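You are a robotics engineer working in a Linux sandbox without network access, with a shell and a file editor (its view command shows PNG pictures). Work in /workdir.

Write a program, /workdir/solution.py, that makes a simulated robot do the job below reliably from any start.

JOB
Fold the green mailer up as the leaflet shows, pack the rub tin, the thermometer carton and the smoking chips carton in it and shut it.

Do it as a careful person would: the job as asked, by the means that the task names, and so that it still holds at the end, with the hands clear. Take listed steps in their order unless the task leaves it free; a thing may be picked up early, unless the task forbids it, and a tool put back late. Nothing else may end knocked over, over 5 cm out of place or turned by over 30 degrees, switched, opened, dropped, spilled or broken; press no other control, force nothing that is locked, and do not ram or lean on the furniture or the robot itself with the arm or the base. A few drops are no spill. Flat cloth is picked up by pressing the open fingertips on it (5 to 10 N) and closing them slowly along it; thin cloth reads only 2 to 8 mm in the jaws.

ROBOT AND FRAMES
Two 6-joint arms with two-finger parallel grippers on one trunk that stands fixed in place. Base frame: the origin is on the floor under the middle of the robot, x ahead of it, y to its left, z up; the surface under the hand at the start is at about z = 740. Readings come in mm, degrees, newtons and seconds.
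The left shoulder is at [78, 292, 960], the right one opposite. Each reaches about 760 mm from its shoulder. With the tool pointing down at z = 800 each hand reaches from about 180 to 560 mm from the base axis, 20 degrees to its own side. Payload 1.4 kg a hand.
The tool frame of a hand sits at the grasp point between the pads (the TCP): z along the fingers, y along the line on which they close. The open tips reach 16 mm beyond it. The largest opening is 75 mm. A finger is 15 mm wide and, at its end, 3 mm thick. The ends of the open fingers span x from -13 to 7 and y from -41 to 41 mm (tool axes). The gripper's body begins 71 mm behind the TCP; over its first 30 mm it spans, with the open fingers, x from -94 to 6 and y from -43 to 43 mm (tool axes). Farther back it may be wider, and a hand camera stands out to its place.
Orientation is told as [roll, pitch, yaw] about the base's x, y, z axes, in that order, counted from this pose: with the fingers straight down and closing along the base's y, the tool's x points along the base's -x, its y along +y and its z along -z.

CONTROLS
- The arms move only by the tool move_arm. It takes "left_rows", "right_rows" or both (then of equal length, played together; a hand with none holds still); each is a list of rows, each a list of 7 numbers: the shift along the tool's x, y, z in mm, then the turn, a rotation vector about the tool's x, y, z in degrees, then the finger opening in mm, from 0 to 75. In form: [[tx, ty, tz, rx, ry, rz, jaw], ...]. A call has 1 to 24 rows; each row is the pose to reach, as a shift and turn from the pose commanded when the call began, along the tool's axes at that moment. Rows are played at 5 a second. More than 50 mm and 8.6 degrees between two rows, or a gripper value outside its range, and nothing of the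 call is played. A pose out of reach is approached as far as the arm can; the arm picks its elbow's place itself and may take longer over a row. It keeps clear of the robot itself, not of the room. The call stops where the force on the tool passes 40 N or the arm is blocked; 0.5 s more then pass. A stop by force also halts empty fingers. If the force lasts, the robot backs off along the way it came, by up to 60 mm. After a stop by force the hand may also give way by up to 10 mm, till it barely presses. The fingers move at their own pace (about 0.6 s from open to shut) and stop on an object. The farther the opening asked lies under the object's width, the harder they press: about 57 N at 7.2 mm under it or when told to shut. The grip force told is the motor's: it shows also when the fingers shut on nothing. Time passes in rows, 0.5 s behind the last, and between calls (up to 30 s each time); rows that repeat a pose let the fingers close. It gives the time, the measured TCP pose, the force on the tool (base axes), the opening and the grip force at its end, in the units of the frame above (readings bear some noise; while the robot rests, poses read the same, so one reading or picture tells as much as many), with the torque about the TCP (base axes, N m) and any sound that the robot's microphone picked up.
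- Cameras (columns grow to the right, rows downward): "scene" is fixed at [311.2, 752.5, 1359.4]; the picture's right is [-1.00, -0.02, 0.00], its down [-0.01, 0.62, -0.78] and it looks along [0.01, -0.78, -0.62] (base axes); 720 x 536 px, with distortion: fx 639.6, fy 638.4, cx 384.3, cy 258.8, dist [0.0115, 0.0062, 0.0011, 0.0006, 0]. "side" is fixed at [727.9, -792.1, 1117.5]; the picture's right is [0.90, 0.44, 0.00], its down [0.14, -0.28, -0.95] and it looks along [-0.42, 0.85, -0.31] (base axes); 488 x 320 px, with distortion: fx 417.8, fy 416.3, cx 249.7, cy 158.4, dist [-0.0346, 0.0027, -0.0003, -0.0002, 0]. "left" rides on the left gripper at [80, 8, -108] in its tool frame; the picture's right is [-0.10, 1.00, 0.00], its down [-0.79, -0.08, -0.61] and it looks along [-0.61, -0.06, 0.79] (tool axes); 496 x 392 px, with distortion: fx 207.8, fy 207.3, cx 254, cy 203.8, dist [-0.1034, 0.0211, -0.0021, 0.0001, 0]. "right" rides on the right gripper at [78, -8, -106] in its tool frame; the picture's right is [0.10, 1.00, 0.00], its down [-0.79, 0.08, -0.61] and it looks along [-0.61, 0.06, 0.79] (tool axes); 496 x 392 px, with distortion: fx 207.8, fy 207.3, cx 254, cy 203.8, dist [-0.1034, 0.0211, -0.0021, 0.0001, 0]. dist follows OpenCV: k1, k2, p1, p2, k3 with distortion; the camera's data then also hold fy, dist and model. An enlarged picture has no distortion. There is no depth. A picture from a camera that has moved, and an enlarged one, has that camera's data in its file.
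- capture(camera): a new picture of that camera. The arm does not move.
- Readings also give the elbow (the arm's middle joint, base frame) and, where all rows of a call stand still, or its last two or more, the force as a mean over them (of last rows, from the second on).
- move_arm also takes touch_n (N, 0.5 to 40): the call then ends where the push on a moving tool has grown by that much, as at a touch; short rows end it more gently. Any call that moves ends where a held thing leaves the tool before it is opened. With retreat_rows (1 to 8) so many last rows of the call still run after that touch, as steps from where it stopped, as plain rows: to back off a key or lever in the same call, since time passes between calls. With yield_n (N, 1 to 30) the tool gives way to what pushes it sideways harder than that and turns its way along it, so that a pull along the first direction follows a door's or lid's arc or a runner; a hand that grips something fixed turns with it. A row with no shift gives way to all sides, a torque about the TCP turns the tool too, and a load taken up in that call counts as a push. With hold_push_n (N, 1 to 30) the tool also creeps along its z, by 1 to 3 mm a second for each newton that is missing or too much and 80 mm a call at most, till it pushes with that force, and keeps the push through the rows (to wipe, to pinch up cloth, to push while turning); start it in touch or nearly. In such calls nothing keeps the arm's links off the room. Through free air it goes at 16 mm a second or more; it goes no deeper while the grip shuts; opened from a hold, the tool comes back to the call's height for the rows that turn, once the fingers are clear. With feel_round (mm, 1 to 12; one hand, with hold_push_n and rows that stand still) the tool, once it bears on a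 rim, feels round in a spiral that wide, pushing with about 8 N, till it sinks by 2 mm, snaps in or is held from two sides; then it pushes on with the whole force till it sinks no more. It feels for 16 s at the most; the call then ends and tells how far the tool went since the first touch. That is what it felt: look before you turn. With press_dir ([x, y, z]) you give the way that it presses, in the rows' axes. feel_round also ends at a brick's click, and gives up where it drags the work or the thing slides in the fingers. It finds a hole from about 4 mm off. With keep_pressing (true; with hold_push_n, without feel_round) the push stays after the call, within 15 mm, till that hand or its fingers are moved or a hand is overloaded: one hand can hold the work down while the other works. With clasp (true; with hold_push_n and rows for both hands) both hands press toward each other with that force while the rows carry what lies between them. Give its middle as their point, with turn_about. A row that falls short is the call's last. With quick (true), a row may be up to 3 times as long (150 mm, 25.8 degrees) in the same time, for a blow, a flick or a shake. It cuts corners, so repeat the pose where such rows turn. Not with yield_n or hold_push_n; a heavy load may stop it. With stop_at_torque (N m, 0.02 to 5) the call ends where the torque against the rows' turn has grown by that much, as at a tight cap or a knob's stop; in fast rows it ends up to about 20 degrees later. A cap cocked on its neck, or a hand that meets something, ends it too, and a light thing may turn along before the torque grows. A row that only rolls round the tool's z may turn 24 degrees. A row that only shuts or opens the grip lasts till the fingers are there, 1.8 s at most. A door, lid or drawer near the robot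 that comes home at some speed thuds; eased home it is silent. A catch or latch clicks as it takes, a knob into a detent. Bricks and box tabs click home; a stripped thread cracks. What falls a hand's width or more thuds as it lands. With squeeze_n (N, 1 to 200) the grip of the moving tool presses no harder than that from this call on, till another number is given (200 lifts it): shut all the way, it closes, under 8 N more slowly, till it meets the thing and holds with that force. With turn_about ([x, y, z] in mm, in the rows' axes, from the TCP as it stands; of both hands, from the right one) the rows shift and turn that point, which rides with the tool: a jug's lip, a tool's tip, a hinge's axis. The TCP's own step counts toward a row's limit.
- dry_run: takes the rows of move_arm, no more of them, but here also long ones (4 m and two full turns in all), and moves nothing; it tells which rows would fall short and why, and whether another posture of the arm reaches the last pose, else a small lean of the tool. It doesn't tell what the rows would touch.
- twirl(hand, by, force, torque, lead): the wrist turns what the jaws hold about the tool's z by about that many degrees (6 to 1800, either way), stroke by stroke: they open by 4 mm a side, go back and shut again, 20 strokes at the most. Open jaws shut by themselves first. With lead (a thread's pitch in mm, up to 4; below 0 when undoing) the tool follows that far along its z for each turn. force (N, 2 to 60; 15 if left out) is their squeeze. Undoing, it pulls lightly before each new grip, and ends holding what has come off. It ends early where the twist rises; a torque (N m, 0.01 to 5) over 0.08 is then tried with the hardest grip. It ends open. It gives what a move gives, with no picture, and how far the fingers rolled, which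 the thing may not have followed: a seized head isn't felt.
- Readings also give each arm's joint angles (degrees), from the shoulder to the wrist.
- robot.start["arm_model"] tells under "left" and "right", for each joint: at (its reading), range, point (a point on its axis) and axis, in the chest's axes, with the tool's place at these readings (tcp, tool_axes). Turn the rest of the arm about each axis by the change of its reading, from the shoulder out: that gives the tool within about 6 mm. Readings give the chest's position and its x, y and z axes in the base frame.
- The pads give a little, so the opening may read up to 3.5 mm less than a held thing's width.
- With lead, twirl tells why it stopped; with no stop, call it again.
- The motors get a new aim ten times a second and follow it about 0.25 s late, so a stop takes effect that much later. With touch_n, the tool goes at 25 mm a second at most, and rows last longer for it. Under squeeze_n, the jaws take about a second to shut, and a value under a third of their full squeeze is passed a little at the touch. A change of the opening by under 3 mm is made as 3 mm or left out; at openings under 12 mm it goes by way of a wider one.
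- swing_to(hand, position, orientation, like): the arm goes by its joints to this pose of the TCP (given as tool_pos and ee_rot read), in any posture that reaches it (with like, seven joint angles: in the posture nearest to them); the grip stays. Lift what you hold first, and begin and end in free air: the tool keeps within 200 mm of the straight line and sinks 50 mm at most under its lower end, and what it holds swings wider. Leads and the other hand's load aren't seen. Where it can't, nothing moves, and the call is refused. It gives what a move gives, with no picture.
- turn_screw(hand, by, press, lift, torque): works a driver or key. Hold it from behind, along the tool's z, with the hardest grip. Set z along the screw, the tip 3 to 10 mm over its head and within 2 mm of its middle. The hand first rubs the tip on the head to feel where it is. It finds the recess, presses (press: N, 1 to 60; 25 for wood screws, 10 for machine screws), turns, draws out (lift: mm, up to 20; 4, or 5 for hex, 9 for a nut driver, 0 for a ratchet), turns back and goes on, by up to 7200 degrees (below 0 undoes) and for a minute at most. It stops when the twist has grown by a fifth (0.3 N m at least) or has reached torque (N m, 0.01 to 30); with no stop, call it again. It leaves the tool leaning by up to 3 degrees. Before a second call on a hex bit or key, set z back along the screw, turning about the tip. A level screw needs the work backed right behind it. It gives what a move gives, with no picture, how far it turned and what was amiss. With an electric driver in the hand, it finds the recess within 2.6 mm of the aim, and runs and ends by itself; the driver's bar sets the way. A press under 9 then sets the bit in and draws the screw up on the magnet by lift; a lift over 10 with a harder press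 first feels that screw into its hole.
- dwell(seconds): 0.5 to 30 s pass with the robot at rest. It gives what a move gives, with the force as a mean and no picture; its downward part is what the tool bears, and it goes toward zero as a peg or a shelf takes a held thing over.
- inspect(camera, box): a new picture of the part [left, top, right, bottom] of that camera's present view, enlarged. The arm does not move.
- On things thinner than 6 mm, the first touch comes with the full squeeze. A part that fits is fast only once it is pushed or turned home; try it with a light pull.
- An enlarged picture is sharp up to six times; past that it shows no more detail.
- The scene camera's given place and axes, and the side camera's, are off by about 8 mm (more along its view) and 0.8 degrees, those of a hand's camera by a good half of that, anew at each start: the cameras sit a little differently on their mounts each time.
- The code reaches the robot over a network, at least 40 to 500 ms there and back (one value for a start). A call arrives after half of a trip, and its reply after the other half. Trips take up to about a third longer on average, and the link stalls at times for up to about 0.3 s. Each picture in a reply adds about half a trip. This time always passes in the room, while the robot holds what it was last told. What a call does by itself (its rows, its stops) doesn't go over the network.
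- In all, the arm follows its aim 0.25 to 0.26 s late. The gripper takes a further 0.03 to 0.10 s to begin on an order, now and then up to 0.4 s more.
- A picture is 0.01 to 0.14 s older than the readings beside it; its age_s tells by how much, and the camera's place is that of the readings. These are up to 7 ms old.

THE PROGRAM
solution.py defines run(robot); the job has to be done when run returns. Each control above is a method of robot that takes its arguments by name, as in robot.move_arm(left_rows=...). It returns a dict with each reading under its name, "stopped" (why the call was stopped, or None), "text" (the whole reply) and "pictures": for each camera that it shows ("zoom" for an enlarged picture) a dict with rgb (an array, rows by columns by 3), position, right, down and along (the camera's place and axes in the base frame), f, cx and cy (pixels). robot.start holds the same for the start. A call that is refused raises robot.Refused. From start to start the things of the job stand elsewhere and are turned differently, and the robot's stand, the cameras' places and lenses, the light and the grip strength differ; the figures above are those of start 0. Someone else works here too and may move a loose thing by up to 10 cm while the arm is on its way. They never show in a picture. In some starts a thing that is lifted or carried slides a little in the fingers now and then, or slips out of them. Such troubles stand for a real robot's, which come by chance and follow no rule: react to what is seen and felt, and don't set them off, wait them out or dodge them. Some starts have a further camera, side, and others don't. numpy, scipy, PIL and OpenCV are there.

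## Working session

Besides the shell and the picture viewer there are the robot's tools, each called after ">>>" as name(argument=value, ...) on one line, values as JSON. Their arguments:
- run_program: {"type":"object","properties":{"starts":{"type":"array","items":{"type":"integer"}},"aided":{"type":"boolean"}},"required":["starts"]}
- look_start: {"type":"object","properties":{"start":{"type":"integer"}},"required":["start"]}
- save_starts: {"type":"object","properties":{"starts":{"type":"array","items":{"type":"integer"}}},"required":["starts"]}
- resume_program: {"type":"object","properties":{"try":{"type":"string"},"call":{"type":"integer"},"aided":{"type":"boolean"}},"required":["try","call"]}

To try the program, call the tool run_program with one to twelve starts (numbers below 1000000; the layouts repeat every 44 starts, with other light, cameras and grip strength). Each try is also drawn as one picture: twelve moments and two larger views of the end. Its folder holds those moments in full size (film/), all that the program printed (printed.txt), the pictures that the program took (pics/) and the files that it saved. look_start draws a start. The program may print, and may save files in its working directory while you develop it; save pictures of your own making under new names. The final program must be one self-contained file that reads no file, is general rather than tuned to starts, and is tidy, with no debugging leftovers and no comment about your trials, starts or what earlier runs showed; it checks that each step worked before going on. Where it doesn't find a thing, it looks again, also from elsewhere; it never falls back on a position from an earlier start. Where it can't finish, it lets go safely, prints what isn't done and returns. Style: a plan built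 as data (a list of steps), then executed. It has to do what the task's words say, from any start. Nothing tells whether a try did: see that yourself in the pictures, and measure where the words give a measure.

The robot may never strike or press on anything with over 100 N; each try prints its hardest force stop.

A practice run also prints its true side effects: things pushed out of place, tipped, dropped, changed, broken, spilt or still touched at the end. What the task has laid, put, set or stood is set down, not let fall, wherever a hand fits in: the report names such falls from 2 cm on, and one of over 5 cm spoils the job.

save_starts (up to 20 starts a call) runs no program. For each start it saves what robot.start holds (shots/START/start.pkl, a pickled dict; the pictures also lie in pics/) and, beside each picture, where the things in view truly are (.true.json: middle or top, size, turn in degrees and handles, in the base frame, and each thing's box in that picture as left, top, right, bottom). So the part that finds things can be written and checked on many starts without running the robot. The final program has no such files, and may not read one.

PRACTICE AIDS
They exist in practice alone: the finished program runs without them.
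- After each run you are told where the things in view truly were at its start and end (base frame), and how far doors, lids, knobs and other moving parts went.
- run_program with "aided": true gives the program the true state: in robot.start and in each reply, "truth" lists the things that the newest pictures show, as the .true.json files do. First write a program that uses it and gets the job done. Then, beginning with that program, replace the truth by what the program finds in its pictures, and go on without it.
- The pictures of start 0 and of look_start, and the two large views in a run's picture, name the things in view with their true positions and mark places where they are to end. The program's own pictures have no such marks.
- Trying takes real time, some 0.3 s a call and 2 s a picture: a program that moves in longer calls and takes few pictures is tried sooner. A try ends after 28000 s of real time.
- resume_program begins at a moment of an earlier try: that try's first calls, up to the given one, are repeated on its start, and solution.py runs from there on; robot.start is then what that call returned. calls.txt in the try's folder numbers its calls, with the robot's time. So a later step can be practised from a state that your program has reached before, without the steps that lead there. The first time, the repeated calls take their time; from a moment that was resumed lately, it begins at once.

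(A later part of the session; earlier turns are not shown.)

```bash
cd /workdir && ls -la . exp loc
```

```text
Run 032 (e20 real): walls 80/81 (k.state call 83), front ears OK, back ear push too LOW (finger gets under ear, wall sags 63->34). drag() didn't move. Roll reached row90,rwt61,riw118, no click (ridge must go down; ear corners lift it when walls lean). Idea: hold = clamp BACK EAR (keeps back wall upright).
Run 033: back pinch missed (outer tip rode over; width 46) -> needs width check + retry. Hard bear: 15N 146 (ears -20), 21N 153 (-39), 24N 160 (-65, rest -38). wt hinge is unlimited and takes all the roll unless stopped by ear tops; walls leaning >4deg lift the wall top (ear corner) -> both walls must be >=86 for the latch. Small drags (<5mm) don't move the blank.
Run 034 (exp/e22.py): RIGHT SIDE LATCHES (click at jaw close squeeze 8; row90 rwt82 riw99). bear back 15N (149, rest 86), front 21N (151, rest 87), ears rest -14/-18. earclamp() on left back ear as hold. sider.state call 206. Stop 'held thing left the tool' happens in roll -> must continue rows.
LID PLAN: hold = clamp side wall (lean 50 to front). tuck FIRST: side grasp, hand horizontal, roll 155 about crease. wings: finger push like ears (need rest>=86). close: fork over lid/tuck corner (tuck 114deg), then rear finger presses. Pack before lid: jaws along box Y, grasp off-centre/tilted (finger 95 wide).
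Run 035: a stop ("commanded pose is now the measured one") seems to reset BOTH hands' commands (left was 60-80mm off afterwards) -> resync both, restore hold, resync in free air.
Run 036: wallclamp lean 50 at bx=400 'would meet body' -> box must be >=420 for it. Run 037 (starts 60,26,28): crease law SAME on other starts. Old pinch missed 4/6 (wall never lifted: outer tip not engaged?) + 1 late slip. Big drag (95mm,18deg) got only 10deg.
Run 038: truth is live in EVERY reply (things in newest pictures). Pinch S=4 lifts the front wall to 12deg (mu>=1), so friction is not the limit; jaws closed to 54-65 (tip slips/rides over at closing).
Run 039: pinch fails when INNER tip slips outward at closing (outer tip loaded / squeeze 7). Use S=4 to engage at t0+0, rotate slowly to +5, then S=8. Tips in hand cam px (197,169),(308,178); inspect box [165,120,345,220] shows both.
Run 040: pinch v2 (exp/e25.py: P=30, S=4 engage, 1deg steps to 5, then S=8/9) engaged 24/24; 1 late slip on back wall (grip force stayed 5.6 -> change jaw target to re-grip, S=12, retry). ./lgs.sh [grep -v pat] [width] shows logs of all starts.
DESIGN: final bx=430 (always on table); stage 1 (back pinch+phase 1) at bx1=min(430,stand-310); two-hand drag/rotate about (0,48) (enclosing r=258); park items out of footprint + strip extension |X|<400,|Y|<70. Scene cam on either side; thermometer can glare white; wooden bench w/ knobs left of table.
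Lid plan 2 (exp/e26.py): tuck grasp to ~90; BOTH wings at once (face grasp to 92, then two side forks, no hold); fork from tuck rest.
.:
total 4568
drwxr-xr-x 11 agent agent    4096 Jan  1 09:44 .
drwxr-xr-x 22 root  root     4096 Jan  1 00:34 ..
drwxr-xr-x  2 agent agent    4096 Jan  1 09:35 __pycache__
-rw-r--r--  1 agent agent      92 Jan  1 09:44 box.start
-rw-r--r--  1 agent agent    3906 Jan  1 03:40 check.py
-rw-r--r--  1 agent agent       1 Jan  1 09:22 empty.state
-rw-r--r--  1 agent agent     174 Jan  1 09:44 env.py
drwxr-xr-x  2 agent agent    4096 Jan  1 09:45 exp
-rw-r--r--  1 agent agent 4039813 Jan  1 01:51 fit1.pkl
-rw-r--r--  1 agent agent     658 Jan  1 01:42 grid.py
-rwxr-xr-x  1 agent agent     442 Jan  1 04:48 lg.sh
-rwxr-xr-x  1 agent agent     264 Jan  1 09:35 lgs.sh
drwxr-xr-x  2 agent agent    4096 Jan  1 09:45 loc
-rw-r--r--  1 agent agent    3037 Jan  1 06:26 loc.py
-rwxr-xr-x  1 agent agent      70 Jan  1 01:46 mk.sh
-rwxr-xr-x  1 agent agent     176 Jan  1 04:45 mkx.sh
-rw-r--r--  1 agent agent    1259 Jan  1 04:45 mock.py
drwxr-xr-x  2 agent agent    4096 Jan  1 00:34 pics
-rw-r--r--  1 agent agent    3914 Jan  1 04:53 plan.py
-rw-r--r--  1 agent agent  415503 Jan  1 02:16 press_fit.pkl
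drwxr-xr-x 45 agent agent    4096 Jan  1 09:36 runs
drwxr-xr-x 50 agent agent    4096 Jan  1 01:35 shots
-rw-r--r--  1 agent agent   13322 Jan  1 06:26 sim.py
-rw-r--r--  1 agent agent   39641 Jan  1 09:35 solution.py
drwxr-xr-x  2 agent agent    4096 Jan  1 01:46 src
drwxr-xr-x  3 agent agent    4096 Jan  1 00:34 start0
-rw-r--r--  1 agent agent     615 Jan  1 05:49 tmp1.py
-rw-r--r--  1 agent agent    1354 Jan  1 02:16 tmp10.py
-rw-r--r--  1 agent agent     685 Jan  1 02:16 tmp11.py
-rw-r--r--  1 agent agent    2001 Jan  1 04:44 tmp2.py
-rw-r--r--  1 agent agent     940 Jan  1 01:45 tmp3.py
-rw-r--r--  1 agent agent    1986 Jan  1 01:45 tmp4.py
-rw-r--r--  1 agent agent    1418 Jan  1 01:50 tmp5.py
-rw-r--r--  1 agent agent    1172 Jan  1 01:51 tmp6.py
-rw-r--r--  1 agent agent    1808 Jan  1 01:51 tmp7.py
-rw-r--r--  1 agent agent    1234 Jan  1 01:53 tmp8.py
-rw-r--r--  1 agent agent    1249 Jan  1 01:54 tmp9.py
-rw-r--r--  1 agent agent    1740 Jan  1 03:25 topview.py
-rw-r--r--  1 agent agent    1145 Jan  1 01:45 util.py
drwxr-xr-x  2 agent agent    4096 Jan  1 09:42 v

exp:
total 212
drwxr-xr-x  2 agent agent  4096 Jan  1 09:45 .
drwxr-xr-x 11 agent agent  4096 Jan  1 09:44 ..
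-rw-r--r--  1 agent agent  3305 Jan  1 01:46 base.py
-rw-r--r--  1 agent agent  6062 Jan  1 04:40 cal.py
-rw-r--r--  1 agent agent  1135 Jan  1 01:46 e1.py
-rw-r--r--  1 agent agent  1468 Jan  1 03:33 e10.py
-rw-r--r--  1 agent agent  1342 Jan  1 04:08 e11.py
-rw-r--r--  1 agent agent  1556 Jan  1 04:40 e12.py
-rw-r--r--  1 agent agent   824 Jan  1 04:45 e13.py
-rw-r--r--  1 agent agent  1531 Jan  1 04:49 e14.py
-rw-r--r--  1 agent agent  1080 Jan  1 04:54 e15.py
-rw-r--r--  1 agent agent  2472 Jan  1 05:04 e16.py
-rw-r--r--  1 agent agent  1955 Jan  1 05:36 e17.py
-rw-r--r--  1 agent agent  3722 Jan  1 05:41 e18.py
-rw-r--r--  1 agent agent  2749 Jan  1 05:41 e18a.py
-rw-r--r--  1 agent agent   975 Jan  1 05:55 e18b.py
-rw-r--r--  1 agent agent  3961 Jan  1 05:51 e19.py
-rw-r--r--  1 agent agent  2988 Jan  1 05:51 e19a.py
-rw-r--r--  1 agent agent  1418 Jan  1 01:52 e2.py
-rw-r--r--  1 agent agent  3226 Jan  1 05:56 e20.py
-rw-r--r--  1 agent agent  2251 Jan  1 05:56 e20a.py
-rw-r--r--  1 agent agent  3389 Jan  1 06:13 e21.py
-rw-r--r--  1 agent agent  3513 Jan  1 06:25 e22.py
-rw-r--r--  1 agent agent  1404 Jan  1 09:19 e23.py
-rw-r--r--  1 agent agent  3615 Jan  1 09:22 e24.py
-rw-r--r--  1 agent agent  1691 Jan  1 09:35 e25.py
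-rw-r--r--  1 agent agent  3204 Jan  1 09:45 e26.py
-rw-r--r--  1 agent agent   831 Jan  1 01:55 e3.py
-rw-r--r--  1 agent agent   695 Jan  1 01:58 e4.py
-rw-r--r--  1 agent agent   908 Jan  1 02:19 e5.py
-rw-r--r--  1 agent agent   943 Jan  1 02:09 e6.py
-rw-r--r--  1 agent agent   830 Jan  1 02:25 e7.py
-rw-r--r--  1 agent agent   764 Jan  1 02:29 e8.py
-rw-r--r--  1 agent agent  1774 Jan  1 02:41 e9.py
-rw-r--r--  1 agent agent  5309 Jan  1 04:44 fit.py
-rw-r--r--  1 agent agent  1849 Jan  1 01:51 kin.py
-rw-r--r--  1 agent agent  1399 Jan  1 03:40 model.py
-rw-r--r--  1 agent agent  3412 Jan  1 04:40 ops.py
-rw-r--r--  1 agent agent 21793 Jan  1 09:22 rig.py
-rw-r--r--  1 agent agent  1929 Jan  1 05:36 s17.py
-rw-r--r--  1 agent agent   395 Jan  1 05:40 s18.py
-rw-r--r--  1 agent agent  1570 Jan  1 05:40 s19.py
-rw-r--r--  1 agent agent  1050 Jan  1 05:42 s20.py
-rw-r--r--  1 agent agent  3565 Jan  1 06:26 t.py
-rw-r--r--  1 agent agent  4295 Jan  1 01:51 vis.py

loc:
total 84
drwxr-xr-x  2 agent agent 4096 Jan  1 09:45 .
drwxr-xr-x 11 agent agent 4096 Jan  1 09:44 ..
-rw-r--r--  1 agent agent 3759 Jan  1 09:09 box.pkl
-rw-r--r--  1 agent agent 3315 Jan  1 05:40 ears.pkl
-rw-r--r--  1 agent agent 3649 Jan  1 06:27 earsl.pkl
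-rw-r--r--  1 agent agent 3663 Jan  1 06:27 earsr.pkl
-rw-r--r--  1 agent agent 3596 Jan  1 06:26 g.pkl
-rw-r--r--  1 agent agent 3604 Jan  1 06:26 h.pkl
-rw-r--r--  1 agent agent 3654 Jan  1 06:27 i.pkl
-rw-r--r--  1 agent agent 3670 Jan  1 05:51 j.pkl
-rw-r--r--  1 agent agent 3684 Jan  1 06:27 k.pkl
-rw-r--r--  1 agent agent    0 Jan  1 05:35 log.txt
-rw-r--r--  1 agent agent 3560 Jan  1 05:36 m.pkl
-rw-r--r--  1 agent agent 3575 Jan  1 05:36 n.pkl
-rw-r--r--  1 agent agent 3575 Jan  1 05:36 o.pkl
-rw-r--r--  1 agent agent 3655 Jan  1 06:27 rolled.pkl
-rw-r--r--  1 agent agent 3655 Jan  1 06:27 sider.pkl
-rw-r--r--  1 agent agent 3374 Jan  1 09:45 t1.pkl
-rw-r--r--  1 agent agent 3649 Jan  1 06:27 underr.pkl
-rw-r--r--  1 agent agent 3397 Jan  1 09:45 w.pkl
-rw-r--r--  1 agent agent 3781 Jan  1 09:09 wl.pkl
-rw-r--r--  1 agent agent 3789 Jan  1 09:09 wr.pkl
```

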